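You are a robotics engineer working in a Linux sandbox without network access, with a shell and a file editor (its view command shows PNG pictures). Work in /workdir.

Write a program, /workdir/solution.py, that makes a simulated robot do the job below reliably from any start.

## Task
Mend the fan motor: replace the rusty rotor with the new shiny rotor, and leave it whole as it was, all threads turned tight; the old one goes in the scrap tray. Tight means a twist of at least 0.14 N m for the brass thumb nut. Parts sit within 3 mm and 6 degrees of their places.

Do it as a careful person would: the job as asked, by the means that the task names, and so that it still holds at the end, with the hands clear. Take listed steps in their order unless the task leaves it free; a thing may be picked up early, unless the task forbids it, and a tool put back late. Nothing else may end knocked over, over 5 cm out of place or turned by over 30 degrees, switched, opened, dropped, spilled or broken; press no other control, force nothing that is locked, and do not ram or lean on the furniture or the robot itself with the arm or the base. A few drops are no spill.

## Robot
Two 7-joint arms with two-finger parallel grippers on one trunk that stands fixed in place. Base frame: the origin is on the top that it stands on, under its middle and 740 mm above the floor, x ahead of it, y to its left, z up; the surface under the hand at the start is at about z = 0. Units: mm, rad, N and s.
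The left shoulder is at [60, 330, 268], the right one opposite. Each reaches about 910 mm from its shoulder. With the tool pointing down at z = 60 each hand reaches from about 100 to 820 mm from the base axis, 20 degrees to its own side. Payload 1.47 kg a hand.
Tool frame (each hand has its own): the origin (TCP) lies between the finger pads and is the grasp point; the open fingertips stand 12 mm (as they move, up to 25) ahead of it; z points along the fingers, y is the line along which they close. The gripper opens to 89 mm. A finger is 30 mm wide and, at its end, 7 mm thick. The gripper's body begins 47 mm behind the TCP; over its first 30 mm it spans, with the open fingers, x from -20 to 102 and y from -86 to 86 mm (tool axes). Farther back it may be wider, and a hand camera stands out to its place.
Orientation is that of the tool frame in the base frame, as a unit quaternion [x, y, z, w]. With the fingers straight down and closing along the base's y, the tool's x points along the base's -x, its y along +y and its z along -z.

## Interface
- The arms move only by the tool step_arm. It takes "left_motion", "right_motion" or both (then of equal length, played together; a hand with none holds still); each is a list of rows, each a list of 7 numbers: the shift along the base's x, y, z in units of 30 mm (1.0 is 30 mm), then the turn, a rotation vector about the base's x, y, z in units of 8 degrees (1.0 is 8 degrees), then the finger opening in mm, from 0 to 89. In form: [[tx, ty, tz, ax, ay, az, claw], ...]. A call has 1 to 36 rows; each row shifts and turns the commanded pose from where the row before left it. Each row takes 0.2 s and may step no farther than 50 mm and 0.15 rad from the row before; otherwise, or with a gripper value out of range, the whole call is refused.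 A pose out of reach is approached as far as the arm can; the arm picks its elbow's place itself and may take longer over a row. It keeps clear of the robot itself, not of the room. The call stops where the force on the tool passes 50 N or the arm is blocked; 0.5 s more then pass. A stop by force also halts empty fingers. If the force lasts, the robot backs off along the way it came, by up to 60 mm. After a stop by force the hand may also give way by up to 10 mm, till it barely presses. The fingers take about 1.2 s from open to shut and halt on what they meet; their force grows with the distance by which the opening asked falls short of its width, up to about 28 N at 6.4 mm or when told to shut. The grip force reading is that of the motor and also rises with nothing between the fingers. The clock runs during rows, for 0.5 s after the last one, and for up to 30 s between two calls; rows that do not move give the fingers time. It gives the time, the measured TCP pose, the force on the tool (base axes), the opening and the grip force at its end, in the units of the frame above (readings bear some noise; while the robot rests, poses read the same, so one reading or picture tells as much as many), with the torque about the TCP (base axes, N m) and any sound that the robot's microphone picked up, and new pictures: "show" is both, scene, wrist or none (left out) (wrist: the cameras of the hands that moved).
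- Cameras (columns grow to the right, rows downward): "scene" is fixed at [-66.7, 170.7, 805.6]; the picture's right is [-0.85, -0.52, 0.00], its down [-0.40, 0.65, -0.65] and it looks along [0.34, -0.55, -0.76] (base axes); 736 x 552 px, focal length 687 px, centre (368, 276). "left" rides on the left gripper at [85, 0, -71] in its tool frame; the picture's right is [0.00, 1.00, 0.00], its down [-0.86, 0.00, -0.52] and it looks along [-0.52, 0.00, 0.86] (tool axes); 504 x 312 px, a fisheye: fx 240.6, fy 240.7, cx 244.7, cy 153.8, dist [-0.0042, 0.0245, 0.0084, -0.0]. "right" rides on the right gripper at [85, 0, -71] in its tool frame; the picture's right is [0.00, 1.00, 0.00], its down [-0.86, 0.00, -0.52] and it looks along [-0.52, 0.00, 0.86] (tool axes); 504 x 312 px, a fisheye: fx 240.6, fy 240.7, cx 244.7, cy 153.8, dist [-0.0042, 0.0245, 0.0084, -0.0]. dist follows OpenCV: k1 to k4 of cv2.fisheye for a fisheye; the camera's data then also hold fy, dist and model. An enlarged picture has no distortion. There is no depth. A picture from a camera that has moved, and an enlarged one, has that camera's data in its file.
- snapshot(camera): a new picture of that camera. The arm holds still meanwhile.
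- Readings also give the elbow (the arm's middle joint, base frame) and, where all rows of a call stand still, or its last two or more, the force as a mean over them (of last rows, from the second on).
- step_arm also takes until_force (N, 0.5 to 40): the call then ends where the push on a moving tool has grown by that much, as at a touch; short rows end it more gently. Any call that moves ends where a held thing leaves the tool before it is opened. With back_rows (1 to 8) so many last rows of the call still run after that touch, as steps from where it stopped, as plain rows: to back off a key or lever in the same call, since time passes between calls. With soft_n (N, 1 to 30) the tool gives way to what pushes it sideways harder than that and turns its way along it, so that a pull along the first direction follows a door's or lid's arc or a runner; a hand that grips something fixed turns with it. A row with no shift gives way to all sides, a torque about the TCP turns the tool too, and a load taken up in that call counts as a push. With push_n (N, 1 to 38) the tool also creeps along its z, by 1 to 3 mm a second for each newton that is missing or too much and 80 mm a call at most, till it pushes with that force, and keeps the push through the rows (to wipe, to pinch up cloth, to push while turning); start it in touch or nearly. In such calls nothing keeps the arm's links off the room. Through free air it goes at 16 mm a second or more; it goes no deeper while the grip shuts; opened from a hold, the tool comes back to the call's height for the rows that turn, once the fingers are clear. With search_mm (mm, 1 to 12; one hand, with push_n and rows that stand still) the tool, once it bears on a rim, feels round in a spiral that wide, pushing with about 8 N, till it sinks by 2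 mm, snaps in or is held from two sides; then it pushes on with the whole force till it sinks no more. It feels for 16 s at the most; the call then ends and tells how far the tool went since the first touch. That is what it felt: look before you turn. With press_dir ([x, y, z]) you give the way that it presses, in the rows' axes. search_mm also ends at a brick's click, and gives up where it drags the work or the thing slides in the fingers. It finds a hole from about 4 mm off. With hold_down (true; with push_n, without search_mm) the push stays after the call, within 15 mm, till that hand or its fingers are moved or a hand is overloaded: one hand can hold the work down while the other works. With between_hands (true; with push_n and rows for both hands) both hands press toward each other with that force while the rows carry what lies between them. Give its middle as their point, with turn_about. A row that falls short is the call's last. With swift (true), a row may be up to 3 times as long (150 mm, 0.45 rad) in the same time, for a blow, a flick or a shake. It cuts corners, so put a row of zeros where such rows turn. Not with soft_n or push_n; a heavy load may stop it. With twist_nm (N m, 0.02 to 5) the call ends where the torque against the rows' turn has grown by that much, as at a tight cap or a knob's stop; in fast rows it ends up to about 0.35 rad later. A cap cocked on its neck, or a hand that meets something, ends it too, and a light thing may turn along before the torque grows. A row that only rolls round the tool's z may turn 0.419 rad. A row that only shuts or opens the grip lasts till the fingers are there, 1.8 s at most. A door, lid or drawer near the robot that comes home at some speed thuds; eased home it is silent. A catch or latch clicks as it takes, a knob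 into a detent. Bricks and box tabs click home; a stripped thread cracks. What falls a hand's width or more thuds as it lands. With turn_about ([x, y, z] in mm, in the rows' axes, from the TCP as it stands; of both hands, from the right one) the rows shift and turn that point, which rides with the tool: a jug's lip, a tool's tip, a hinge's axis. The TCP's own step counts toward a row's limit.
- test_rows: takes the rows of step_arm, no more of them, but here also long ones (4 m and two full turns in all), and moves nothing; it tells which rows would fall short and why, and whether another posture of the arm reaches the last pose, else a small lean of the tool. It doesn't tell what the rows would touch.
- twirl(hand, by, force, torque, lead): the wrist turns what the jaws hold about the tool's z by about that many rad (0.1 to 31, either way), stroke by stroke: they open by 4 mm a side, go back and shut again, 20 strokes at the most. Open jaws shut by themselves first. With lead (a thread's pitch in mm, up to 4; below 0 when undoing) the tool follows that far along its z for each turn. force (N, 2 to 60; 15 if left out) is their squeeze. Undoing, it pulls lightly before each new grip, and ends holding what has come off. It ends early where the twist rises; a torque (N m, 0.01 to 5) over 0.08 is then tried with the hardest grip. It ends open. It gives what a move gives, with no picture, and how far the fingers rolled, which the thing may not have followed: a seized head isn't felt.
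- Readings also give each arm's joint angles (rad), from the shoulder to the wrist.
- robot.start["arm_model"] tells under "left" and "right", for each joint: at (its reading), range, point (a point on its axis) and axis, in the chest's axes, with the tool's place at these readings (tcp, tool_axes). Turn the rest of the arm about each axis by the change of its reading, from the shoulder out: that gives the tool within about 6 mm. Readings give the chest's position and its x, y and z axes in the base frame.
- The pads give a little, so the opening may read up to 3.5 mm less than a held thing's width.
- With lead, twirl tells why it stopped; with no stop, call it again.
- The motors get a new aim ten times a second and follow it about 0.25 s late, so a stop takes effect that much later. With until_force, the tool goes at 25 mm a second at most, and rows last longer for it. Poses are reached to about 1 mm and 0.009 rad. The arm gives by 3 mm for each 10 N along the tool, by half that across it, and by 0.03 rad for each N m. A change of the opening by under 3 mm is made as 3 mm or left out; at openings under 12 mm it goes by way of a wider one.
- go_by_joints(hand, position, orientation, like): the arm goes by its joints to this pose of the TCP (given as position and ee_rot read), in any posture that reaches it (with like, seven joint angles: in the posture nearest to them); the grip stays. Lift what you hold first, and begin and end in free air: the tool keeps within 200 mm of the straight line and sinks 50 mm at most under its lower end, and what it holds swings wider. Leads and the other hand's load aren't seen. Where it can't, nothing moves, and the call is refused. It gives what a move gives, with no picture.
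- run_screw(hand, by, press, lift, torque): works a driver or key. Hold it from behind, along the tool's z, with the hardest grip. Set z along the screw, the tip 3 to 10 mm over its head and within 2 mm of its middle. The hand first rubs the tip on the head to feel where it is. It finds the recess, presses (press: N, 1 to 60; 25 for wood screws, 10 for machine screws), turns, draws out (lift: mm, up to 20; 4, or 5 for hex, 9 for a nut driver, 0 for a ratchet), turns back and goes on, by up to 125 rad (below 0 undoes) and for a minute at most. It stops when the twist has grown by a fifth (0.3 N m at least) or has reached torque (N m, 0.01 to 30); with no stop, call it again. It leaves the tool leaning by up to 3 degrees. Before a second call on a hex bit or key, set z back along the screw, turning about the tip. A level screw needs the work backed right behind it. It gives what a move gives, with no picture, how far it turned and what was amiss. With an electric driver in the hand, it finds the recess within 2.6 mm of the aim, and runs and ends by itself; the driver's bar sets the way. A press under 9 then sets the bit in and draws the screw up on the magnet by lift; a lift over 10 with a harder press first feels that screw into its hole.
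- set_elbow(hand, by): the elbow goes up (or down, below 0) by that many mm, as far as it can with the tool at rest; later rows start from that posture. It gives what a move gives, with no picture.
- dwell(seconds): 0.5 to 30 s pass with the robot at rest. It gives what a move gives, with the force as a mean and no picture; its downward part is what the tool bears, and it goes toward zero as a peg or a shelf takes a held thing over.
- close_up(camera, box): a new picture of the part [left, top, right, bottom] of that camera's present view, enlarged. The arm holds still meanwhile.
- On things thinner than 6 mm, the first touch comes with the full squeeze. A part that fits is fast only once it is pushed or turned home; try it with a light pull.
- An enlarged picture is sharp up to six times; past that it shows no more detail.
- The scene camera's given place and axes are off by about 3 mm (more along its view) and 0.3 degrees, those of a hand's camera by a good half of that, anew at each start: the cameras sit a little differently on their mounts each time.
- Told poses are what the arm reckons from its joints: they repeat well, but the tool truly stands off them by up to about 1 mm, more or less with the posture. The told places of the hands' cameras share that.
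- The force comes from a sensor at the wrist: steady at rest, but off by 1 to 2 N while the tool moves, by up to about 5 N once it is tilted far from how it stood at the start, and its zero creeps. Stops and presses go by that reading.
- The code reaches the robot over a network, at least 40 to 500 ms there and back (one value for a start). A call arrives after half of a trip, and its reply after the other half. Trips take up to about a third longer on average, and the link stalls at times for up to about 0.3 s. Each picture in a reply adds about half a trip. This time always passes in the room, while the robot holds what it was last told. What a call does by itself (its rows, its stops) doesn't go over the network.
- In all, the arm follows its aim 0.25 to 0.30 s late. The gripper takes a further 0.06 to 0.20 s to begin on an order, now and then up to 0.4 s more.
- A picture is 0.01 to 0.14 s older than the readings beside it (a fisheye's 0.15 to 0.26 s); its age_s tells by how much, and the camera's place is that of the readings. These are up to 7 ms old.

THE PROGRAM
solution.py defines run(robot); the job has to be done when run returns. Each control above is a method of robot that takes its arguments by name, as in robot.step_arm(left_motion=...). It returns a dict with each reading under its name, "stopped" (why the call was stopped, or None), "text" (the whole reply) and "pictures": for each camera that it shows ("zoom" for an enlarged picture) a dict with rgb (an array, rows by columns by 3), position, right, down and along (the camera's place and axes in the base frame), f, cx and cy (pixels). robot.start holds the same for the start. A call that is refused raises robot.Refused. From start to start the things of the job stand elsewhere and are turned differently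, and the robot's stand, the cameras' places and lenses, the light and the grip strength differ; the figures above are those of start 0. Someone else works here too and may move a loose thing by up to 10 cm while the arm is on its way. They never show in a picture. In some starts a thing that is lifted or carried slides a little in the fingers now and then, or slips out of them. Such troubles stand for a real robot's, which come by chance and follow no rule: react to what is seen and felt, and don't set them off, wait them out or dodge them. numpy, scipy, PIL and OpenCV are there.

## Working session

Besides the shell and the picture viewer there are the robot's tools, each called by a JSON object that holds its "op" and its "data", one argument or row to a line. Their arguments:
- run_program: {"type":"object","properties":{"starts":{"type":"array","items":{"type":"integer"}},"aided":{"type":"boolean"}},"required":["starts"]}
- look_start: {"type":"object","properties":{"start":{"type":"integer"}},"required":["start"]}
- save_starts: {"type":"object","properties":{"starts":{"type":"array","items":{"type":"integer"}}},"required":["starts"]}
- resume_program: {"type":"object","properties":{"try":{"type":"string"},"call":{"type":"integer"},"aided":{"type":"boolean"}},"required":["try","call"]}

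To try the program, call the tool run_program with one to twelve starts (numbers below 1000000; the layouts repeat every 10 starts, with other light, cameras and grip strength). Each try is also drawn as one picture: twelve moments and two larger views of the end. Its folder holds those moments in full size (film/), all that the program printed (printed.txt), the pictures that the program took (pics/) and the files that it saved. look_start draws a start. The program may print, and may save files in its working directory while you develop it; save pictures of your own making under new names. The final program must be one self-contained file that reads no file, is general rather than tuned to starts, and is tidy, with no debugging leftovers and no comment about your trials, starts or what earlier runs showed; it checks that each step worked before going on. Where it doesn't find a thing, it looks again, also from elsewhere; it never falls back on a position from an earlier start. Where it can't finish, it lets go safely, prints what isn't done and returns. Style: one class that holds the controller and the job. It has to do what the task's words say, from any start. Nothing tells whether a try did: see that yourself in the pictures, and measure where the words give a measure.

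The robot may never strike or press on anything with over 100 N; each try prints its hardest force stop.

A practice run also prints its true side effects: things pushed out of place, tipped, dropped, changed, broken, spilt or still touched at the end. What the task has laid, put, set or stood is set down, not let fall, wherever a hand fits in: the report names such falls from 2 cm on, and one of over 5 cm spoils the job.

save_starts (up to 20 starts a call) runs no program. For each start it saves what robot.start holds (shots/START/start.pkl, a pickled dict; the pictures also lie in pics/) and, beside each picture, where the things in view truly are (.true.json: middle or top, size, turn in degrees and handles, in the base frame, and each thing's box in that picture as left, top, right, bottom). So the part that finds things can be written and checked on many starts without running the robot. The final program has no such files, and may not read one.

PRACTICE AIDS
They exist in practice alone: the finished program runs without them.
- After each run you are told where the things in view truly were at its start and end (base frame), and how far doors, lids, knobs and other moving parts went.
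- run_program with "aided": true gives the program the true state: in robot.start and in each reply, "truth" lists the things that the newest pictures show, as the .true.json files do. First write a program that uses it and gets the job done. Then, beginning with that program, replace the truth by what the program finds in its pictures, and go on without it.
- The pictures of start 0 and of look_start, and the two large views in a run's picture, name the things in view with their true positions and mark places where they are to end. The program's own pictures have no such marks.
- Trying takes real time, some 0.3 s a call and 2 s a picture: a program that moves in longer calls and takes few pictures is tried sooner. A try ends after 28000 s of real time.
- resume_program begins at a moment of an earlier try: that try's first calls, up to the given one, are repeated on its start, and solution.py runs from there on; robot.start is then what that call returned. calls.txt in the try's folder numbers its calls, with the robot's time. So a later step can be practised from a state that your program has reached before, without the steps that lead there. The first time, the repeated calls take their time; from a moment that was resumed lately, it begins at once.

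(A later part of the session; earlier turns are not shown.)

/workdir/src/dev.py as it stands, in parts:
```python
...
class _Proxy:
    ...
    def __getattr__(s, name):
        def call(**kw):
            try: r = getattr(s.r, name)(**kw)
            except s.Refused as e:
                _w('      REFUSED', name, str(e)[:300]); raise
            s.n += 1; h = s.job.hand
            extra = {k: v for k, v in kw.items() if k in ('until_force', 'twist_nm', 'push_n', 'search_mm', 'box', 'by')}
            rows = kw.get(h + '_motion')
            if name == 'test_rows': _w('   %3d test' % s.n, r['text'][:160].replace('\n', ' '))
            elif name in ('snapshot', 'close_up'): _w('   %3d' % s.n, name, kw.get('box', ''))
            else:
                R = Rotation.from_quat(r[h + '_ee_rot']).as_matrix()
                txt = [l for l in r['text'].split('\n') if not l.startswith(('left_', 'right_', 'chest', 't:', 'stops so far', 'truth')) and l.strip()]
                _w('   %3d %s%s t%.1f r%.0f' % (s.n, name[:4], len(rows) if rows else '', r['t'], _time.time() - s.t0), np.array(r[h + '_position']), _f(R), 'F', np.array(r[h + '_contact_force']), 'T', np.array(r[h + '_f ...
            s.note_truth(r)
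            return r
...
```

```bash
cd /workdir && L=runs/012_start30/log.txt; n=$(grep -n "== screw_on" $L | head -1 | cut -d: -f1); tail -n +$n $L | cut -c1-230 | sed 's/  */ /g' | head -125
```

```text
== screw_on second nut
== visit_motor
 249 step7 t419.0 r565 [232.4 -2.4 280.2] yaw32.3/tilt0.4 F [0.3 0.6 0. ] T [-0.11 0.05 -0.02] op 22.0 27.9 q3 0.12 right joints allow a turn about the tool's z of: [3.316, -4.538]
 T brass thumb nut (192,46,18,-110,0) (232,-3,260,-122,0)
 250 go_b t420.9 r568 [ 205.6 -289.4 279.3] yaw15.3/tilt0.3 F [ 0.4 0.6 -0.3] T [-0.11 0.07 -0.02] op 22.0 27.6 q3 0.00 
 T brass thumb nut (192,46,18,-110,0) (205,-289,259,-138,0)
 251 close_up [177, 11, 317, 151]
 -> fit arr42 [ 205.52 -289.52 0. ] yaw88.4/tilt0.0 => ([ 205.26 -289.12 0. ] yaw88.3/tilt0.0 [-1.29 -1.41 -1.19 -0. -0. -0. ] 0.74)
== check_in_hand
 252 close_up [201, 169, 295, 263]
 -> fit arr42 [ 205.51 -289.3 251.4 ] yaw-113.7/tilt0.6 => ([ 205.87 -288.65 251.41] yaw-113.7/tilt0.6 [-1.29 -1.41 -1.19 -0. -0. -0. ] 0.69)
 -> check_in_hand => ([ 205.87 -288.65 251.41] yaw-113.7/tilt0.6 0.69)
== stroke_range second nut
 253 test every row is in reach
 T brass thumb nut (192,46,18,-110,0) (206,-289,259,-138,0)
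 -> stroke_range => 140
== lower_into [ 206.27 -335.51 115. ] yaw88.3/tilt0.0 10 137.84
 254 step6 t423.6 r572 [ 205.8 -289.6 279.8] yaw138.1/tilt0.1 F [ 0.3 0.3 -0.1] T [-0.06 0.04 -0.01] op 22.0 27.8 q3 -0.35 right joints allow a turn about the tool's z of: [5.236, -3.316]
 T brass thumb nut (192,46,18,-110,0) (206,-290,260,-16,0)
 255 step2 t424.6 r574 [ 205.8 -335.1 274.9] yaw137.9/tilt0.1 F [ 0.1 0.7 -0.4] T [-0.11 0.03 -0.01] op 22.0 28.2 q3 -0.41 right joints allow a turn about the tool's z of: [5.061, -2.793]
 T brass thumb nut (192,46,18,-110,0) (206,-335,255,-16,0)
 256 step3 t426.1 r576 [ 206.4 -335.2 158.1] yaw137.9/tilt0.2 F [0.2 0.3 0. ] T [-0.07 0.03 -0.02] op 22.0 28.1 q3 -0.68 right joints allow a turn about the tool's z of: [4.887, 0.0]
 T brass thumb nut (192,46,18,-110,0) (207,-335,138,-16,0)
 257 step1 t427.0 r577 [ 206.4 -335.3 158.3] yaw137.9/tilt0.2 F [ 0.3 0.4 -0.1] T [-0.07 0.05 -0.01] op 22.0 28.2 q3 -0.68 right joints allow a turn about the tool's z of: [4.887, 0.0]
 258 step1 t427.9 r578 [ 207.1 -336. 157.3] yaw137.9/tilt0.4 F [-0.1 0.3 -0.2] T [-0.06 -0.01 -0.02] op 22.0 27.8 q3 -0.69 right joints allow a turn about the tool's z of: [4.887, 0.0]
 T brass thumb nut (192,46,18,-110,0) (208,-336,137,-16,1)
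 259 step5 t429.2 r580 [ 206.2 -335.9 151.4] yaw137.9/tilt0.4 F [-0.2 0. 0.2] T [-0.11 0.07 -0.02] op 22.0 28.2 q3 -0.70 {'until_force': 4} right joints allow a turn about the tool's z of: [4.887, 0.0] | stopped in row 4 (r
 T shiny rotor (208,-289,103,-120,0)
 T brass thumb nut (192,46,18,-110,0) (207,-336,131,-16,1)
 -> lower_into => 8.50
 260 step15 t432.9 r590 [ 205.6 -336.3 148.6] yaw-142.8/tilt0.5 F [-3.2 -1.5 -0.1] T [-0.13 0.09 -0.01] op 22.0 27.8 q3 0.35 {'twist_nm': 0.12} right joints allow a turn about the tool's z of: [0.0, -5.061]
 T fan motor body (208,-289,63,-92,0)
 T brass thumb nut (192,46,18,-110,0) (206,-336,129,63,1)
 261 step14 t436.8 r593 [ 206.3 -335.8 150.5] yaw138.2/tilt0.5 F [0.2 0.3 0.1] T [-0.05 0.04 -0.02] op 29.5 0.1 q3 -0.71 right joints allow a turn about the tool's z of: [4.887, 0.0]
 T brass thumb nut (192,46,18,-110,0) (206,-337,127,61,0)
 262 step15 t441.1 r604 [ 205.4 -336.3 150.3] yaw-142.3/tilt0.5 F [-3.3 -2.1 4.1] T [-0.2 0.19 0.01] op 21.2 27.4 q3 0.34 {'twist_nm': 0.12} right joints allow a turn about the tool's z of: [0.0, -5.061]
 T brass thumb nut (192,46,18,-110,0) (206,-337,127,141,0)
 263 step14 t445.2 r608 [ 206.8 -336.2 149.8] yaw137.9/tilt0.6 F [0.2 0.7 0.1] T [-0.11 0.04 -0.02] op 30.4 0.0 q3 -0.72 right joints allow a turn about the tool's z of: [4.887, -0.175]
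 264 step15 t449.3 r618 [ 205.7 -336.2 149.3] yaw-142.2/tilt0.6 F [-3.6 -2.3 3.8] T [-0.09 0.21 0. ] op 22.0 27.5 q3 0.34 {'twist_nm': 0.12} right joints allow a turn about the tool's z of: [0.0, -5.061]
 T brass thumb nut (192,46,18,-110,0) (206,-337,126,-138,0)
 265 step14 t453.4 r622 [ 206.4 -335.8 149. ] yaw138.1/tilt0.2 F [ 0.1 0.6 -0.2] T [-0.1 0.03 -0.01] op 30.1 0.1 q3 -0.72 right joints allow a turn about the tool's z of: [4.887, -0.175]
 266 step15 t457.5 r631 [ 205.6 -336.4 148.8] yaw-142.1/tilt0.5 F [-4.4 -2.6 6.1] T [-0.18 0.24 0.01] op 22.0 28.2 q3 0.34 {'twist_nm': 0.12} right joints allow a turn about the tool's z of: [0.175, -5.061]
 T brass thumb nut (192,46,18,-110,0) (206,-337,125,-58,0)
 267 step14 t461.6 r636 [ 206.8 -335.9 148.3] yaw138.1/tilt0.1 F [0.3 0.6 0.2] T [-0.1 0.06 -0.01] op 30.1 0.1 q3 -0.71 right joints allow a turn about the tool's z of: [4.887, -0.175]
 268 step15 t466.1 r647 [ 205.8 -336.3 147.6] yaw-142.3/tilt0.6 F [-4.5 -1.4 3.9] T [-0.15 0.08 0. ] op 21.2 28.1 q3 0.34 {'twist_nm': 0.12} right joints allow a turn about the tool's z of: [0.175, -5.061]
 T brass thumb nut (192,46,18,-110,0) (206,-337,125,22,0)
 269 step14 t470.4 r652 [ 206.5 -335.8 148. ] yaw137.9/tilt0.5 F [0.3 1.2 0.3] T [-0.18 0.05 -0.02] op 30.4 0.1 q3 -0.72 right joints allow a turn about the tool's z of: [5.061, -0.175]
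 270 step15 t474.9 r662 [ 205.8 -336.4 147.2] yaw-142.2/tilt0.6 F [-4.9 -1.1 3.8] T [-0.19 0.07 0.01] op 22.0 28.2 q3 0.34 {'twist_nm': 0.12} right joints allow a turn about the tool's z of: [0.175, -5.061]
 T brass thumb nut (192,46,18,-110,0) (206,-337,124,104,0)
 271 step14 t479.0 r667 [ 206.5 -335.8 147. ] yaw138.1/tilt0.1 F [0.2 0.9 0.1] T [-0.15 0.04 -0.01] op 30.1 0.1 q3 -0.72 right joints allow a turn about the tool's z of: [5.061, -0.175]
 272 step15 t483.1 r678 [ 205.5 -336.4 146.2] yaw-142.4/tilt0.4 F [-4.7 -0.8 4. ] T [-0.18 0.2 0.01] op 22.0 27.7 q3 0.34 {'twist_nm': 0.12} right joints allow a turn about the tool's z of: [0.175, -5.061]
 T brass thumb nut (192,46,18,-110,0) (206,-337,124,-177,0)
 273 step14 t487.4 r683 [ 206.7 -336. 146.4] yaw137.9/tilt0.4 F [0.2 0.6 0.1] T [-0.1 0.04 -0.01] op 30.1 0.0 q3 -0.72 right joints allow a turn about the tool's z of: [5.061, -0.175]
 274 step15 t492.3 r697 [ 205.6 -336.6 145.5] yaw-141.9/tilt0.4 F [-3.9 -1. 3.4] T [-0.15 0.21 0.01] op 21.2 27.8 q3 0.33 {'twist_nm': 0.12} right joints allow a turn about the tool's z of: [0.175, -5.061]
 T brass thumb nut (192,46,18,-110,0) (206,-337,123,-97,0)
 275 step14 t496.4 r701 [ 206.8 -336. 145.9] yaw138.2/tilt0.4 F [0. 0.9 0.2] T [-0.14 0.01 0. ] op 30.4 0.0 q3 -0.73 right joints allow a turn about the tool's z of: [5.061, -0.175]
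 276 step15 t500.7 r711 [ 205.5 -336.2 144.8] yaw-76.2/tilt0.2 F [0.4 1.2 0.1] T [-0.09 0.1 -0.14] op 21.2 28.4 q3 0.04 {'twist_nm': 0.12} right joints allow a turn about the tool's z of: [1.222, -3.84] | stopped in row 12 (r
 T brass thumb nut (192,46,18,-110,0) (206,-337,123,58,0)
== tighten second nut
 277 step8 t503.2 r714 [ 205.3 -336.1 144.8] yaw42.8/tilt0.4 F [0.3 0.8 0.2] T [-0.12 0.05 -0.01] op 30.4 0.1 q3 -0.46 right joints allow a turn about the tool's z of: [3.316, -1.745]
 278 step1 t504.1 r715 [ 206.2 -335.8 142.7] yaw42.5/tilt0.3 F [0.2 1. 0.1] T [-0.15 0.04 0. ] op 30.4 0.0 q3 -0.46 right joints allow a turn about the tool's z of: [3.316, -1.745]
 279 step1 t504.9 r715 [ 206.9 -335. 143.6] yaw42.5/tilt0.2 F [-0.1 0.8 0.1] T [-0.13 0. 0. ] op 30.4 0.0 q3 -0.46 right joints allow a turn about the tool's z of: [3.316, -1.745]
 280 step1 t505.8 r716 [ 206. -335.6 142.8] yaw42.5/tilt0.2 F [0.1 0.7 0.1] T [-0.1 0.02 -0.01] op 30.4 0.2 q3 -0.46 right joints allow a turn about the tool's z of: [3.316, -1.745]
 281 step2 t507.3 r719 [ 206.4 -336. 142.8] yaw42.5/tilt0.1 F [ 1. -0.6 0.5] T [-0.29 -0.07 0.08] op 21.2 27.9 q3 -0.46 right joints allow a turn about the tool's z of: [3.316, -1.745]
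 282 step1 t508.2 r721 [ 206.4 -336. 142.7] yaw38.8/tilt0.1 F [-0.1 1.1 0.2] T [-0.22 -0.12 0.14] op 21.2 28.3 q3 -0.45 {'twist_nm': 0.35} right joints allow a turn about the tool's z of: [3.316, -1.745]
 T brass thumb nut (192,46,18,-110,0) (206,-337,123,54,0)
 283 step1 t509.1 r723 [ 206.4 -336. 142.7] yaw34.6/tilt0.1 F [0.1 0.6 0.3] T [-0.25 -0.08 0.15] op 21.2 27.8 q3 -0.43 {'twist_nm': 0.35} right joints allow a turn about the tool's z of: [3.142, -1.92]
 T brass thumb nut (192,46,18,-110,0) (206,-337,123,50,0)
 284 step1 t510.0 r726 [ 206.5 -336.1 142.7] yaw31.1/tilt0.1 F [0.2 0.6 0.2] T [-0.18 -0.04 0.21] op 21.2 27.8 q3 -0.41 {'twist_nm': 0.35} right joints allow a turn about the tool's z of: [3.142, -1.92]
 T brass thumb nut (192,46,18,-110,0) (206,-337,123,47,0)
 285 step1 t510.9 r728 [ 206.5 -336. 142.7] yaw26.8/tilt0.3 F [ 2.9 -2.7 -0.2] T [-0.19 0. 0.22] op 21.2 27.9 q3 -0.39 {'twist_nm': 0.35} right joints allow a turn about the tool's z of: [2.967, -2.094]
 T brass thumb nut (192,46,18,-110,0) (206,-337,123,43,0)
 286 step1 t511.8 r731 [ 206.4 -336.4 142.6] yaw23.0/tilt0.1 F [ 2.4 -2.4 0. ] T [-0.22 0. 0.27] op 21.6 28.2 q3 -0.38 {'twist_nm': 0.35} right joints allow a turn about the tool's z of: [2.967, -2.094]
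 T brass thumb nut (192,46,18,-110,0) (206,-337,123,41,0)
 287 step1 t512.6 r733 [ 206.5 -336.3 142.5] yaw19.3/tilt0.3 F [ 2.5 -2.6 0.2] T [-0.25 0. 0.3 ] op 21.6 28.2 q3 -0.36 {'twist_nm': 0.35} right joints allow a turn about the tool's z of: [2.967, -2.094]
 T brass thumb nut (192,46,18,-110,0) (206,-337,123,39,0)
 288 step1 t513.5 r735 [ 206.7 -336.3 142.2] yaw14.8/tilt0.3 F [ 2.9 -2.6 0.1] T [-0.16 0. 0.24] op 21.6 27.8 q3 -0.34 {'twist_nm': 0.35} right joints allow a turn about the tool's z of: [2.793, -2.269]
 T brass thumb nut (192,46,18,-110,0) (206,-337,123,38,0)
 289 step1 t514.4 r737 [ 206.7 -336.3 141.9] yaw10.9/tilt0.3 F [ 3.8 -3.3 -0.1] T [-0.19 -0.04 0.25] op 22.0 28.1 q3 -0.33 {'twist_nm': 0.35} right joints allow a turn about the tool's z of: [2.793, -2.269]
 290 step1 t515.3 r740 [ 206.6 -336.4 141.6] yaw6.8/tilt0.4 F [ 4. -3.2 0.3] T [-0.14 0.01 0.18] op 22.0 27.8 q3 -0.31 {'twist_nm': 0.35} right joints allow a turn about the tool's z of: [2.618, -2.443]
 291 step1 t516.2 r742 [ 206.3 -336.5 141.5] yaw2.6/tilt0.3 F [ 3.2 -3.4 0.1] T [-0.13 -0.02 0.13] op 22.0 28.4 q3 -0.30 {'twist_nm': 0.35} right joints allow a turn about the tool's z of: [2.618, -2.443]
 292 step1 t517.3 r745 [ 205.9 -336.6 141.3] yaw-1.6/tilt0.5 F [ 3.1 -1.8 -0.2] T [-0.23 0. 0.07] op 21.6 28.3 q3 -0.28 {'twist_nm': 0.35} right joints allow a turn about the tool's z of: [2.618, -2.443]
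 293 step1 t518.2 r747 [ 206.3 -336.6 141.3] yaw-5.3/tilt0.4 F [ 2.8 -3.7 0. ] T [-0.2 -0.03 0.11] op 21.2 27.5 q3 -0.26 {'twist_nm': 0.35} right joints allow a turn about the tool's z of: [2.443, -2.618]
 294 step2 t520.2 r750 [ 206.3 -336.6 141.3] yaw-5.3/tilt0.3 F [0.3 0.9 0.1] T [-0.13 0.05 -0.01] op 32.4 0.1 q3 -0.27 right joints allow a turn about the tool's z of: [2.443, -2.618]
 T brass thumb nut (192,46,18,-110,0) (206,-337,122,38,0)
 295 step2 t521.3 r751 [ 205.1 -335.4 181.2] yaw-5.3/tilt0.5 F [0.3 0.6 0. ] T [-0.1 0.06 -0.01] op 32.4 0.0 q3 -0.21 right joints allow a turn about the tool's z of: [2.269, -2.443]
== sight second nut 4
 296 close_up [206, 128, 290, 212]
 -> search arr42 [ 206.27 -335.51 115. ] 4 => ([ 205.47 -336.31 115. ] yaw88.3/tilt0.0 1.00)
 -> fit arr42 [ 205.47 -336.31 115. ] yaw88.3/tilt0.0 => ([ 206.23 -336.6 115. ] yaw88.3/tilt0.0 [-1.29 -1.41 -1.19 -0. -0. -0. ] 0.81)
 -> sight => True
== pick_up first nut
 297 step3 t522.9 r752 [ 204.9 -335.3 280.5] yaw-5.3/tilt0.5 F [ 0. 0.7 -0.1] T [-0.11 -0.01 -0.01] op 32.4 0.0 q3 -0.15 right joints allow a turn about the tool's z of: [3.142, -5.411]
 298 go_b t525.7 r754 [191.8 44.6 279.9] yaw70.6/tilt0.1 F [ 0.4 0.7 -0.1] T [-0.11 0.07 -0.01] op 32.4 0.1 q3 -0.02 
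== sight first nut 12
 299 close_up [204, 43, 288, 127]
 -> search arr42 [191.7 45.47 10. ] 12 => ([191.7 44.67 10. ] yaw-91.9/tilt0.0 1.00)
 -> fit arr42 [191.7 44.67 10. ] yaw-91.9/tilt0.0 => ([191.64 44.75 10. ] yaw-91.9/tilt0.0 [-1.29 -1.41 -1.19 -0. -0. -0. ] 0.88)
 -> sight => True
 300 step2 t527.8 r756 [191.7 46.7 205.6] yaw70.6/tilt0.1 F [0.2 0.8 0.3] T [-0.12 0.03 0. ] op 32.4 0.0 q3 -0.01 right joints allow a turn about the tool's z of: [3.142, -3.142]
 301 step4 t529.3 r757 [191.7 43.9 65. ] yaw70.6/tilt0.1 F [0.2 0.7 0.2] T [-0.11 0.03 0. ] op 32.4 0.0 q3 0.01 right joints allow a turn about the tool's z of: [2.967, -2.967]
== sight first nut 5
 302 close_up [202, 137, 292, 226]
 -> search arr42 [191.64 44.75 10. ] 5 => ([191.64 45.55 10. ] yaw-91.9/tilt0.0 1.00)
 -> fit arr42 [191.64 45.55 10. ] yaw-91.9/tilt0.0 => ([191.96 46.08 10. ] yaw-91.9/tilt0.0 [-1.29 -1.41 -1.19 -0. -0. -0. ] 0.81)
 -> sight => True
== close_on first nut
 303 step1 t530.4 r758 [191.6 46.2 65.2] yaw70.6/tilt0.1 F [ 0.4 0.8 -0.1] T [-0.12 0.07 -0.01] op 32.4 0.0 q3 0.01 right joints allow a turn about the tool's z of: [2.967, -2.967]
 304 step1 t532.2 r760 [192. 46.2 38.4] yaw70.6/tilt0.1 F [0.1 0.8 0.5] T [-0.13 0.02 0. ] op 32.4 0.0 q3 0.02 {'until_force': 4} right joints allow a turn about the tool's z of: [3.142, -3.142]
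 305 step1 t533.1 r761 [192. 46.1 38.2] yaw70.6/tilt0.1 F [0.2 1.1 0.3] T [-0.17 0.04 0. ] op 32.4 0.0 q3 0.02 right joints allow a turn about the tool's z of: [3.142, -3.142]
 306 step2 t534.8 r762 [192. 46. 38.2] yaw70.7/tilt0.5 F [0. 1. 0.4] T [-0.13 0.03 0. ] op 22.0 27.5 q3 0.02 right joints allow a turn about the tool's z of: [3.142, -3.142]
 -> close_on => True
 307 step1 t536.0 r764 [192.1 45.4 49.7] yaw70.7/tilt0.5 F [ 0.2 0.9 -0.5] T [-0.14 0.03 0. ] op 22.0 27.3 q3 0.02 {'until_force': 9} right joints allow a turn about the tool's z of: [3.142, -3.142]
 T brass thumb nut (192,46,29,-110,0) (206,-337,122,38,0)
== screw_on first nut
== visit_motor
 308 step7 t538.9 r767 [192.7 45.7 279.1] yaw70.7/tilt0.3 F [ 0. 1.1 -0.3] T [-0.17 0.01 -0.02] op 22.0 28.0 q3 -0.01 right joints allow a turn about the tool's z of: [3.142, -3.142]
 T brass thumb nut (192,46,258,-110,0) (206,-337,122,38,0)
 309 go_b t541.0 r770 [ 205. -288.9 279.5] yaw15.7/tilt0.3 F [ 0.3 0.8 -0.2] T [-0.12 0.05 0. ] op 22.0 28.1 q3 0.00 
 T brass thumb nut (205,-289,259,-165,1) (206,-337,122,38,0)
 310 close_up [177, 10, 317, 151]
 -> fit arr42 [ 205.26 -289.12 0. ] yaw88.3/tilt0.0 => ([ 205.7 -288.81 0. ] yaw88.5/tilt0.0 [-1.29 -1.41 -1.19 -0. -0. -0. ] 0.74)
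== check_in_hand
 311 close_up [201, 169, 295, 263]
 -> fit arr42 [ 204.77 -288.89 251.3 ] yaw-146.9/tilt0.6 => ([ 205.51 -288.37 251.29] yaw-146.9/tilt0.6 [-1.29 -1.41 -1.19 -0. -0. -0. ] 0.62)
```

```bash
cd /workdir && cat > lg.sh <<'EOF'
#!/bin/bash
# lg.sh run from-call to-call
awk -v a=$2 -v b=$3 '{ if ($1 ~ /^[0-9]+$/) n=$1; if (n>=a && n<=b) print }' runs/$1/log.txt | sed -E 's/(right|left) joints allow a turn about the tool.s z of: \[[^]]*\]( \|)?//; s/ +/ /g; s/\[ /[/g; s/ \]/]/g; s/ r[0-9]+ / /; s/\[[-0-9. ]+\] ([0-9.]+\))$/\1/' | grep -v -E "${4:-^$}" | cut -c1-${5:-210}
EOF
chmod +x lg.sh; sed -i "s/and l.strip()\]/and l.strip() and 'joints allow' not in l]/" src/dev.py; ./lg.sh 012_start30 311 326; echo; grep -n "== screw_on" runs/012_start9/log.txt; ./lg.sh 012_start9 316 333
```

```text
 311 close_up [201, 169, 295, 263]
 -> fit arr42 [204.77 -288.89 251.3] yaw-146.9/tilt0.6 => ([205.51 -288.37 251.29] yaw-146.9/tilt0.6 0.62)
 -> check_in_hand => ([205.51 -288.37 251.29] yaw-146.9/tilt0.6 0.62)
== stroke_range first nut
 312 test every row is in reach
 -> stroke_range => 140
== lower_into [210.79 -239.36 115.] yaw88.5/tilt0.0 10 171.01
 313 step7 t543.8 [205.3 -289.4 279.2] yaw171.1/tilt0.3 F [0.3 0.9 -0.1] T [-0.13 0.05 0.] op 22.0 28.0 q3 -0.42 
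 T brass thumb nut (206,-289,259,-9,1) (206,-337,122,38,0)
 314 step2 t545.6 [211.1 -239.9 276.] yaw170.9/tilt0.3 F [0.1 0.7 -0.1] T [-0.11 0.02 -0.01] op 22.0 28.4 q3 -0.41 
 T brass thumb nut (212,-240,256,-9,1) (206,-337,122,38,0)
 315 step3 t547.0 [210. -238.5 158.] yaw170.9/tilt0.2 F [0.6 1.2 -0.5] T [-0.16 0.08 -0.01] op 22.0 27.7 q3 -0.62 
 T brass thumb nut (211,-238,138,-9,1) (206,-337,122,38,0)
 316 step1 t547.9 [211. -239.6 158.1] yaw170.9/tilt0.2 F [0.4 0.8 -0.6] T [-0.12 0.07 -0.01] op 22.0 28.3 q3 -0.62 
 T brass thumb nut (212,-239,138,-9,1) (206,-337,122,38,0)
 317 step1 t548.8 [211.1 -239.6 158.1] yaw170.9/tilt0.4 F [0.2 1.2 -0.1] T [-0.17 0.03 -0.01] op 22.0 27.8 q3 -0.63 
 318 step5 t550.2 [210.8 -239.2 152.8] yaw170.9/tilt0.4 F [0.1 0.4 0.9] T [-0.13 0.03 0.] op 22.0 28.4 q3 -0.64 {'until_force': 4} stopped in row 4 (right hand): the force on the tool changed by as much as was 
 T brass thumb nut (212,-239,133,-9,1) (206,-337,122,38,0)
 -> lower_into => 9.60
 319 step15 t553.9 [211.1 -238.4 153.] yaw-109.0/tilt0.4 F [1. 0.1 4.9] T [-0.14 0.03 -0.01] op 22.0 27.6 q3 0.45 {'twist_nm': 0.12} 
 T brass thumb nut (212,-238,133,71,0) (206,-337,122,38,0)
 320 step14 t558.0 [211.3 -239.2 151.8] yaw171.4/tilt0.1 F [0.2 1. -0.3] T [-0.14 0.05 -0.01] op 30.1 0.0 q3 -0.65 heard: thud
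 T brass thumb nut (249,-150,11,-111,90) (206,-337,122,38,0)
 T motor parts rest (215,-33,15,-88,0)
 321 step15 t562.2 [210.3 -239.2 150.] yaw-109.0/tilt0.3 F [0.3 0.9 0.] T [-0.13 0.05 0.] op 0.0 22.8 q3 0.46 {'twist_nm': 0.12} 
 322 step14 t566.3 [210.8 -239.3 151.4] yaw171.3/tilt0.4 F [0.4 1.1 0.1] T [-0.16 0.07 -0.01] op 30.1 0.0 q3 -0.65 
 323 step15 t570.6 [210.6 -239.2 149.1] yaw-109.0/tilt0.3 F [0.2 1.3 0.2] T [-0.19 0.03 -0.01] op 0.0 22.2 q3 0.45 {'twist_nm': 0.12} 
 324 step14 t574.7 [210.6 -238.5 150.5] yaw171.5/tilt0.4 F [0.4 0.8 -0.1] T [-0.12 0.06 -0.01] op 30.1 0.0 q3 -0.66 
 325 step15 t579.0 [210.5 -238.9 149.2] yaw-109.1/tilt0.3 F [0.5 1. 0.4] T [-0.16 0.07 -0.01] op 0.0 23.0 q3 0.45 {'twist_nm': 0.12} 
 326 step14 t583.1 [211. -239.3 149.5] yaw171.5/tilt0.4 F [0.4 0.8 0.5] T [-0.13 0.07 -0.01] op 30.1 0.0 q3 -0.67 

519:== screw_on second nut
665:== screw_on first nut
 316 step1 t583.0 [364.5 436.3 27.6] yaw89.0/tilt0.1 F [-0.5 0.2 0.4] T [-0.03 -0.09 0.01] op 31.9 0.0 q3 0.38 
 317 step1 t583.9 [364.6 436.3 27.7] yaw89.0/tilt0.2 F [-0.4 0.2 0.6] T [-0.04 -0.07 0.01] op 31.9 0.1 q3 0.38 
 318 step1 t584.9 [364.4 436.3 28.6] yaw89.0/tilt0.1 F [0. 0.1 0.7] T [-0.03 0. 0.] op 31.9 0.1 q3 0.38 
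 319 step2 t586.5 [364.5 436.3 28.6] yaw89.0/tilt0.1 F [-0.3 0. 0.7] T [-0.01 -0.06 0.] op 21.6 27.3 q3 0.38 
 -> close_on => True
 320 step1 t587.7 [365.1 436.3 40.8] yaw89.0/tilt0.2 F [-0.4 0.1 0.6] T [-0.02 -0.06 0.] op 21.6 28.2 q3 0.38 {'until_force': 9} 
 T brass thumb nut (365,436,20,-42,0) (208,-1,123,39,0)
== screw_on first nut
== visit_motor
 321 step7 t589.9 [364.4 435.9 279.7] yaw89.0/tilt0.2 F [-0.3 0.4 0.7] T [-0.04 -0.06 0.] op 21.6 28.2 q3 0.28 
 T brass thumb nut (365,435,258,-42,0) (208,-1,123,39,0)
 322 go_b t592.9 [225.8 44.9 280.3] yaw-59.7/tilt0.1 F [-0.3 0.2 0.1] T [-0.04 -0.07 0.] op 21.6 27.6 q3 0.03 
 T brass thumb nut (225,45,259,169,0) (208,-1,123,39,0)
 323 close_up [175, 9, 314, 149]
 T brass thumb nut (226,45,259,169,0) (208,-1,123,39,0)
 -> fit arr42 [226.04 44.91 0.] yaw67.7/tilt0.0 => ([226.88 45.38 0.] yaw67.6/tilt0.0 0.79)
== check_in_hand
 324 close_up [200, 164, 293, 257]
 -> fit arr42 [225.68 45. 251.7] yaw-159.2/tilt0.2 => ([226.78 44.39 251.7] yaw-159.2/tilt0.2 0.79)
 -> check_in_hand => ([226.78 44.39 251.7] yaw-159.2/tilt0.2 0.79)
== stroke_range first nut
 325 test every row is in reach
 -> stroke_range => 140
== lower_into [247.27 87.84 115.] yaw67.6/tilt0.0 10 87.72
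 326 step7 t595.9 [225.6 45.1 279.9] yaw87.6/tilt0.2 F [-0.2 0.1 0.2] T [-0.02 -0.04 0.01] op 21.6 28.0 q3 0.47 
 T brass thumb nut (226,44,258,-43,0) (208,-1,123,39,0)
 327 step2 t597.0 [247.3 88. 274.7] yaw88.1/tilt0.4 F [-0.5 0.1 0.4] T [-0.03 -0.07 0.] op 21.6 28.4 q3 0.37 
 T brass thumb nut (247,87,253,-43,1) (208,-1,123,39,0)
 328 step3 t598.3 [247.6 88.5 158.4] yaw87.4/tilt0.2 F [-0.1 0.2 0.2] T [-0.04 -0.02 0.01] op 21.6 28.3 q3 0.45 
 T brass thumb nut (248,88,137,-44,0) (208,-1,123,39,0)
 329 step1 t599.3 [247.9 87.5 159.5] yaw87.7/tilt0.2 F [-0.6 0.2 0.2] T [-0.04 -0.1 0.] op 21.6 27.6 q3 0.45 
 T brass thumb nut (248,87,138,-43,0) (208,-1,123,39,0)
 330 step1 t600.2 [246.6 88.3 158.4] yaw87.7/tilt0.0 F [-0.4 0.2 0.2] T [-0.04 -0.07 0.01] op 21.6 28.2 q3 0.45 
 T brass thumb nut (247,87,137,-43,0) (208,-1,123,39,0)
 331 step5 t601.7 [246.7 87.7 153.7] yaw87.7/tilt0.2 F [-0.6 0.4 1.1] T [-0.02 -0.04 0.01] op 21.6 27.3 q3 0.45 {'until_force': 4} stopped in row 3 (left hand): the force on the tool changed by as much as was a
 T brass thumb nut (247,87,133,-43,0) (208,-1,123,39,0)
 -> lower_into => 10.10
 332 step15 t605.4 [247.2 86.8 153.6] yaw167.7/tilt0.3 F [0.7 -0.1 4.5] T [-0.03 -0.06 0.] op 21.6 27.8 q3 -0.44 {'twist_nm': 0.12} 
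 T brass thumb nut (248,86,133,36,0) (208,-1,123,39,0)
 333 step14 t609.9 [246.6 87.6 152.7] yaw88.1/tilt0.3 F [-0.2 0.1 0.8] T [-0.01 -0.03 0.01] op 30.5 0.1 q3 0.49 heard: thud
 T brass thumb nut (358,98,8,169,0) (208,-1,123,39,0)
```

```bash
cd /workdir && ./lg.sh 012_start30 0 33 "^ T (fan motor leaf|scrap|motor parts|shiny|rusty|motor end)" 200; grep -A3 "== visit_motor" runs/012_start30/log.txt | grep -c x; grep -B1 -E "fit arr42 \[ 20[0-9.]+ +-28[0-9.]+ +0\. " runs/012_start30/log.txt | grep fit | sed 's/.*=>//'
```

```text
 T fan motor body (207,-288,63,-92,0)
 T brass thumb nut (209,-241,122,-92,0) (206,-336,122,-92,0)
== survey
 1 go_b t3.5 [360.1 329.7 420.3] yaw0.0/tilt0.1 F [0.3 0. 0.1] T [0. 0.04 -0.01] op 88.7 0.1 q3 0.01 
 2 go_b t7.4 [360.1 -329.7 420.5] yaw-0.2/tilt0.2 F [0.2 -0.2 0.] T [0.03 0.02 0.] op 88.7 0.0 q3 0.01 
 3 snapshot 
 4 snapshot 
 -> search arr42 [240. 0. 0.] (160 600) => ([208. -296. 0.] yaw84.0/tilt0.0 0.68)
 -> search arr42 [240. 0. 0.] (160 600) => ([204. -292. 0.] yaw88.0/tilt0.0 0.79)
 -> search arr42 [240. -292. 0.] (160 450) => ([204. -292. 0.] yaw88.0/tilt0.0 0.79)
 -> fit arr42 [204. -292. 0.] yaw88.0/tilt0.0 => ([203.48 -291.86 0.] yaw88.0/tilt0.0 0.81)
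 -> search arr36 [240. -292. 0.] (160 450) => ([212. -40. 0.] yaw4.0/tilt0.0 0.99)
 -> fit arr36 [212. -40. 0.] yaw4.0/tilt0.0 => ([213.21 -39.97 0.] yaw1.9/tilt0.0 1.00)
 -> search arr28 [240. -292. 0.] (160 450) => ([228. -568. 0.] yaw72.0/tilt0.0 0.99)
 -> fit arr28 [228. -568. 0.] yaw72.0/tilt0.0 => ([226.09 -567.5 0.] yaw70.8/tilt0.0 0.50)
== calibrate
 5 go_b t10.9 [202.8 -291.8 229.7] yaw14.8/tilt0.3 F [0.1 -0.2 0.1] T [0.02 0.01 0.] op 88.7 0.0 q3 0.01 
 6 close_up [157, 39, 333, 216]
 7 step4 t13.0 [203.3 -291.5 230.1] yaw-75.3/tilt0.2 F [-0.1 0.1 0.] T [-0.02 -0.03 0.] op 88.7 0.1 q3 0.20 
 8 close_up [156, 38, 333, 215]
 9 step8 t15.5 [203.4 -291.9 230.3] yaw86.4/tilt0.3 F [-0.2 0.3 0.1] T [-0.04 -0.03 0.] op 88.7 0.1 q3 -0.37 right hand out of reach, approached as far as the arm can: row 8 (row 8: the arm would meet
 10 close_up [157, 39, 333, 215]
 -> search arr132 [203.48 -291.86 0.] 25 => ([204.98 -290.36 0.] yaw88.0/tilt0.0 0.96)
 -> search arr132 [203.48 -291.86 0.] 25 => ([203.48 -287.36 0.] yaw88.0/tilt0.0 0.80)
 -> search arr132 [203.48 -291.86 0.] 25 => ([209.48 -290.36 0.] yaw88.0/tilt0.0 0.93)
 -> fit arr132 [205.98 -289.36 0.] yaw88.0/tilt0.0 => ([206.86 -288.47 0.] yaw88.2/tilt0.0 0.81)
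== study_rest
== visit_rest
 11 step2 t17.1 [202.9 -292. 279.7] yaw86.2/tilt0.3 F [-0.4 0.2 0.1] T [-0.02 -0.06 -0.01] op 88.7 0.0 q3 -0.31 
 12 go_b t19.1 [212.8 -40. 280.1] yaw62.3/tilt0.0 F [-0.1 -0.2 0.] T [0.03 -0.02 0.] op 88.7 0.1 q3 0.00 
 13 close_up [147, 0, 347, 200]
 -> fit arr36 [213.21 -39.97 0.] yaw1.9/tilt0.0 => ([215.25 -34.52 0.] yaw2.5/tilt0.0 0.97)
 14 close_up [149, 0, 344, 195]
 -> search arr40 [162.67 -91.84 12.] 8 => ([167.17 -84.34 12.] yaw0.0/tilt0.0 0.03)
 -> search arr40 [157.94 18.06 12.] 8 => ([160.94 21.06 12.] yaw0.0/tilt0.0 0.04)
 -> search arr40 [272.57 -87.11 12.] 8 => ([272.57 -87.11 12.] yaw0.0/tilt0.0 0.92)
 -> search arr40 [267.83 22.79 12.] 8 => ([266.33 19.79 12.] yaw0.0/tilt0.0 0.07)
 -> search arr12 [162.67 -91.84 0.] 6 => ([160.67 -93.84 0.] yaw0.0/tilt0.0 0.18)
 -> search arr12 [157.94 18.06 0.] 6 => ([163.94 12.06 0.] yaw0.0/tilt0.0 0.18)
 -> search arr12 [267.83 22.79 0.] 6 => ([265.83 21.79 0.] yaw0.0/tilt0.0 1.00)
== choose_spot spacer
 15 test every row is in reach
 -> choose_spot => ([135.25 -114.52 10.] yaw143.2/tilt0.0 70.75)
== choose_spot cover
 16 test every row is in reach
 -> choose_spot => ([167.25 -34.52 10.] yaw142.5/tilt0.0 70.05)
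== choose_spot first nut
 17 test every row is in reach
 -> choose_spot => ([191.25 45.48 10.] yaw143.2/tilt0.0 70.73)
== choose_spot second nut
 18 test every row is in reach
 -> choose_spot => ([231.25 -2.52 10.] yaw104.8/tilt0.0 32.39)
== unscrew first nut
== visit_motor
 19 go_b t22.6 [206.7 -288.8 279.8] yaw15.6/tilt0.4 F [-0.5 0.1 0.] T [-0.01 -0.07 0.] op 88.7 0.0 q3 0.00 
 20 close_up [176, 12, 316, 152]
 -> fit arr42 [206.86 -288.47 0.] yaw88.2/tilt0.0 => ([203.87 -289.46 0.] yaw88.2/tilt0.0 0.74)
== stroke_range first nut
 21 test every row is in reach
 -> stroke_range => 140
 22 step3 t24.3 [205.6 -241.2 180.] yaw15.6/tilt0.3 F [-0.4 0.3 0.1] T [-0.04 -0.07 0.] op 32.0 0.2 q3 0.17 
== sight first nut 4
 23 close_up [206, 131, 290, 215]
 -> search arr42 [205.35 -241.49 115.] 4 => ([208.55 -239.89 115.] yaw88.2/tilt0.0 1.00)
 -> fit arr42 [208.55 -239.89 115.] yaw88.2/tilt0.0 => ([209.16 -240.04 115.] yaw88.2/tilt0.0 0.86)
 -> sight => True
 24 step6 t26.4 [205.3 -240.9 180.1] yaw-108.8/tilt0.3 F [-0.3 0. -0.2] T [0.01 -0.04 0.] op 32.0 0.1 q3 0.60 
== close_on first nut
 25 step1 t27.3 [209.5 -240.1 180.2] yaw-108.7/tilt0.3 F [-0.3 0. 0.] T [-0.01 -0.05 -0.01] op 32.0 0.2 q3 0.60 
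 26 step1 t29.6 [208.9 -240.3 142.9] yaw-108.7/tilt0.3 F [-0.2 -0.2 0.1] T [0.02 -0.03 0.] op 32.0 0.1 q3 0.70 {'until_force': 4} 
 27 step1 t30.5 [208.9 -240.2 142.9] yaw-108.7/tilt0.1 F [-0.2 0.2 -0.1] T [-0.02 -0.03 0.] op 32.0 0.0 q3 0.71 
 28 step1 t31.4 [209.7 -239.6 143.] yaw-108.7/tilt0.1 F [-0.4 0. 0.] T [0. -0.06 -0.01] op 32.0 0.2 q3 0.71 
 29 step1 t32.3 [209.2 -240.2 142.9] yaw-109.3/tilt0.3 F [-0.3 -0.1 0.1] T [0.03 -0.05 0.] op 32.0 0.1 q3 0.70 
 30 step2 t34.0 [208.9 -240.1 142.9] yaw-109.2/tilt0.5 F [-2. 0.5 0.4] T [0.1 0.04 -0.03] op 21.2 27.5 q3 0.70 
 T fan motor body (207,-289,63,-92,0)
 T brass thumb nut (209,-241,123,-92,0) (206,-336,122,-92,0)
 -> close_on => True
 31 step15 t37.7 [209.2 -240.7 143.3] yaw171.2/tilt0.5 F [1.7 -2.9 -4.7] T [-0.1 -0.06 0.02] op 21.2 28.2 q3 -0.37 
 T fan motor body (207,-288,63,-92,0)
 T brass thumb nut (209,-240,123,-172,0) (206,-336,122,-92,0)
 32 step14 t41.8 [209. -239.5 143.8] yaw-109.1/tilt0.1 F [-0.3 -0.4 0.1] T [0.06 -0.06 0.01] op 30.4 0.1 q3 0.70 
 33 step15 t45.9 [210.4 -240.7 144.4] yaw171.4/tilt0.5 F [0.8 -3.9 -1.5] T [-0.12 -0.04 0.] op 22.0 27.9 q3 -0.39 
 T fan motor body (208,-288,63,-92,0)
 T brass thumb nut (210,-240,124,108,0) (206,-336,122,-92,0)
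0
 ([ 203.87 -289.46    0.  ] yaw88.2/tilt0.0 [-1.29 -1.41 -1.19 -0.   -0.   -0.  ] 0.74)
 ([ 205.44 -289.47    0.  ] yaw87.9/tilt0.0 [-1.29 -1.41 -1.19 -0.   -0.   -0.  ] 0.71)
 ([ 204.98 -289.64    0.  ] yaw88.3/tilt0.0 [-1.29 -1.41 -1.19 -0.   -0.   -0.  ] 0.74)
 ([ 205.3  -289.46    0.  ] yaw88.3/tilt0.0 [-1.29 -1.41 -1.19 -0.   -0.   -0.  ] 0.81)
 ([ 205.55 -288.27    0.  ] yaw88.3/tilt0.0 [-1.29 -1.41 -1.19 -0.   -0.   -0.  ] 0.83)
 ([ 205.11 -289.39    0.  ] yaw88.3/tilt0.0 [-1.29 -1.41 -1.19 -0.   -0.   -0.  ] 0.76)
 ([ 205.88 -288.17    0.  ] yaw88.2/tilt0.0 [-1.29 -1.41 -1.19 -0.   -0.   -0.  ] 0.83)
 ([ 205.52 -289.52    0.  ] yaw88.4/tilt0.0 [-1.29 -1.41 -1.19 -0.   -0.   -0.  ] 0.71)
 ([ 205.26 -289.12    0.  ] yaw88.3/tilt0.0 [-1.29 -1.41 -1.19 -0.   -0.   -0.  ] 0.74)
 ([ 205.7  -288.81    0.  ] yaw88.5/tilt0.0 [-1.29 -1.41 -1.19 -0.   -0.   -0.  ] 0.74)
 ([ 205.55 -289.18    0.  ] yaw88.4/tilt0.0 [-1.29 -1.41 -1.19 -0.   -0.   -0.  ] 0.71)
```

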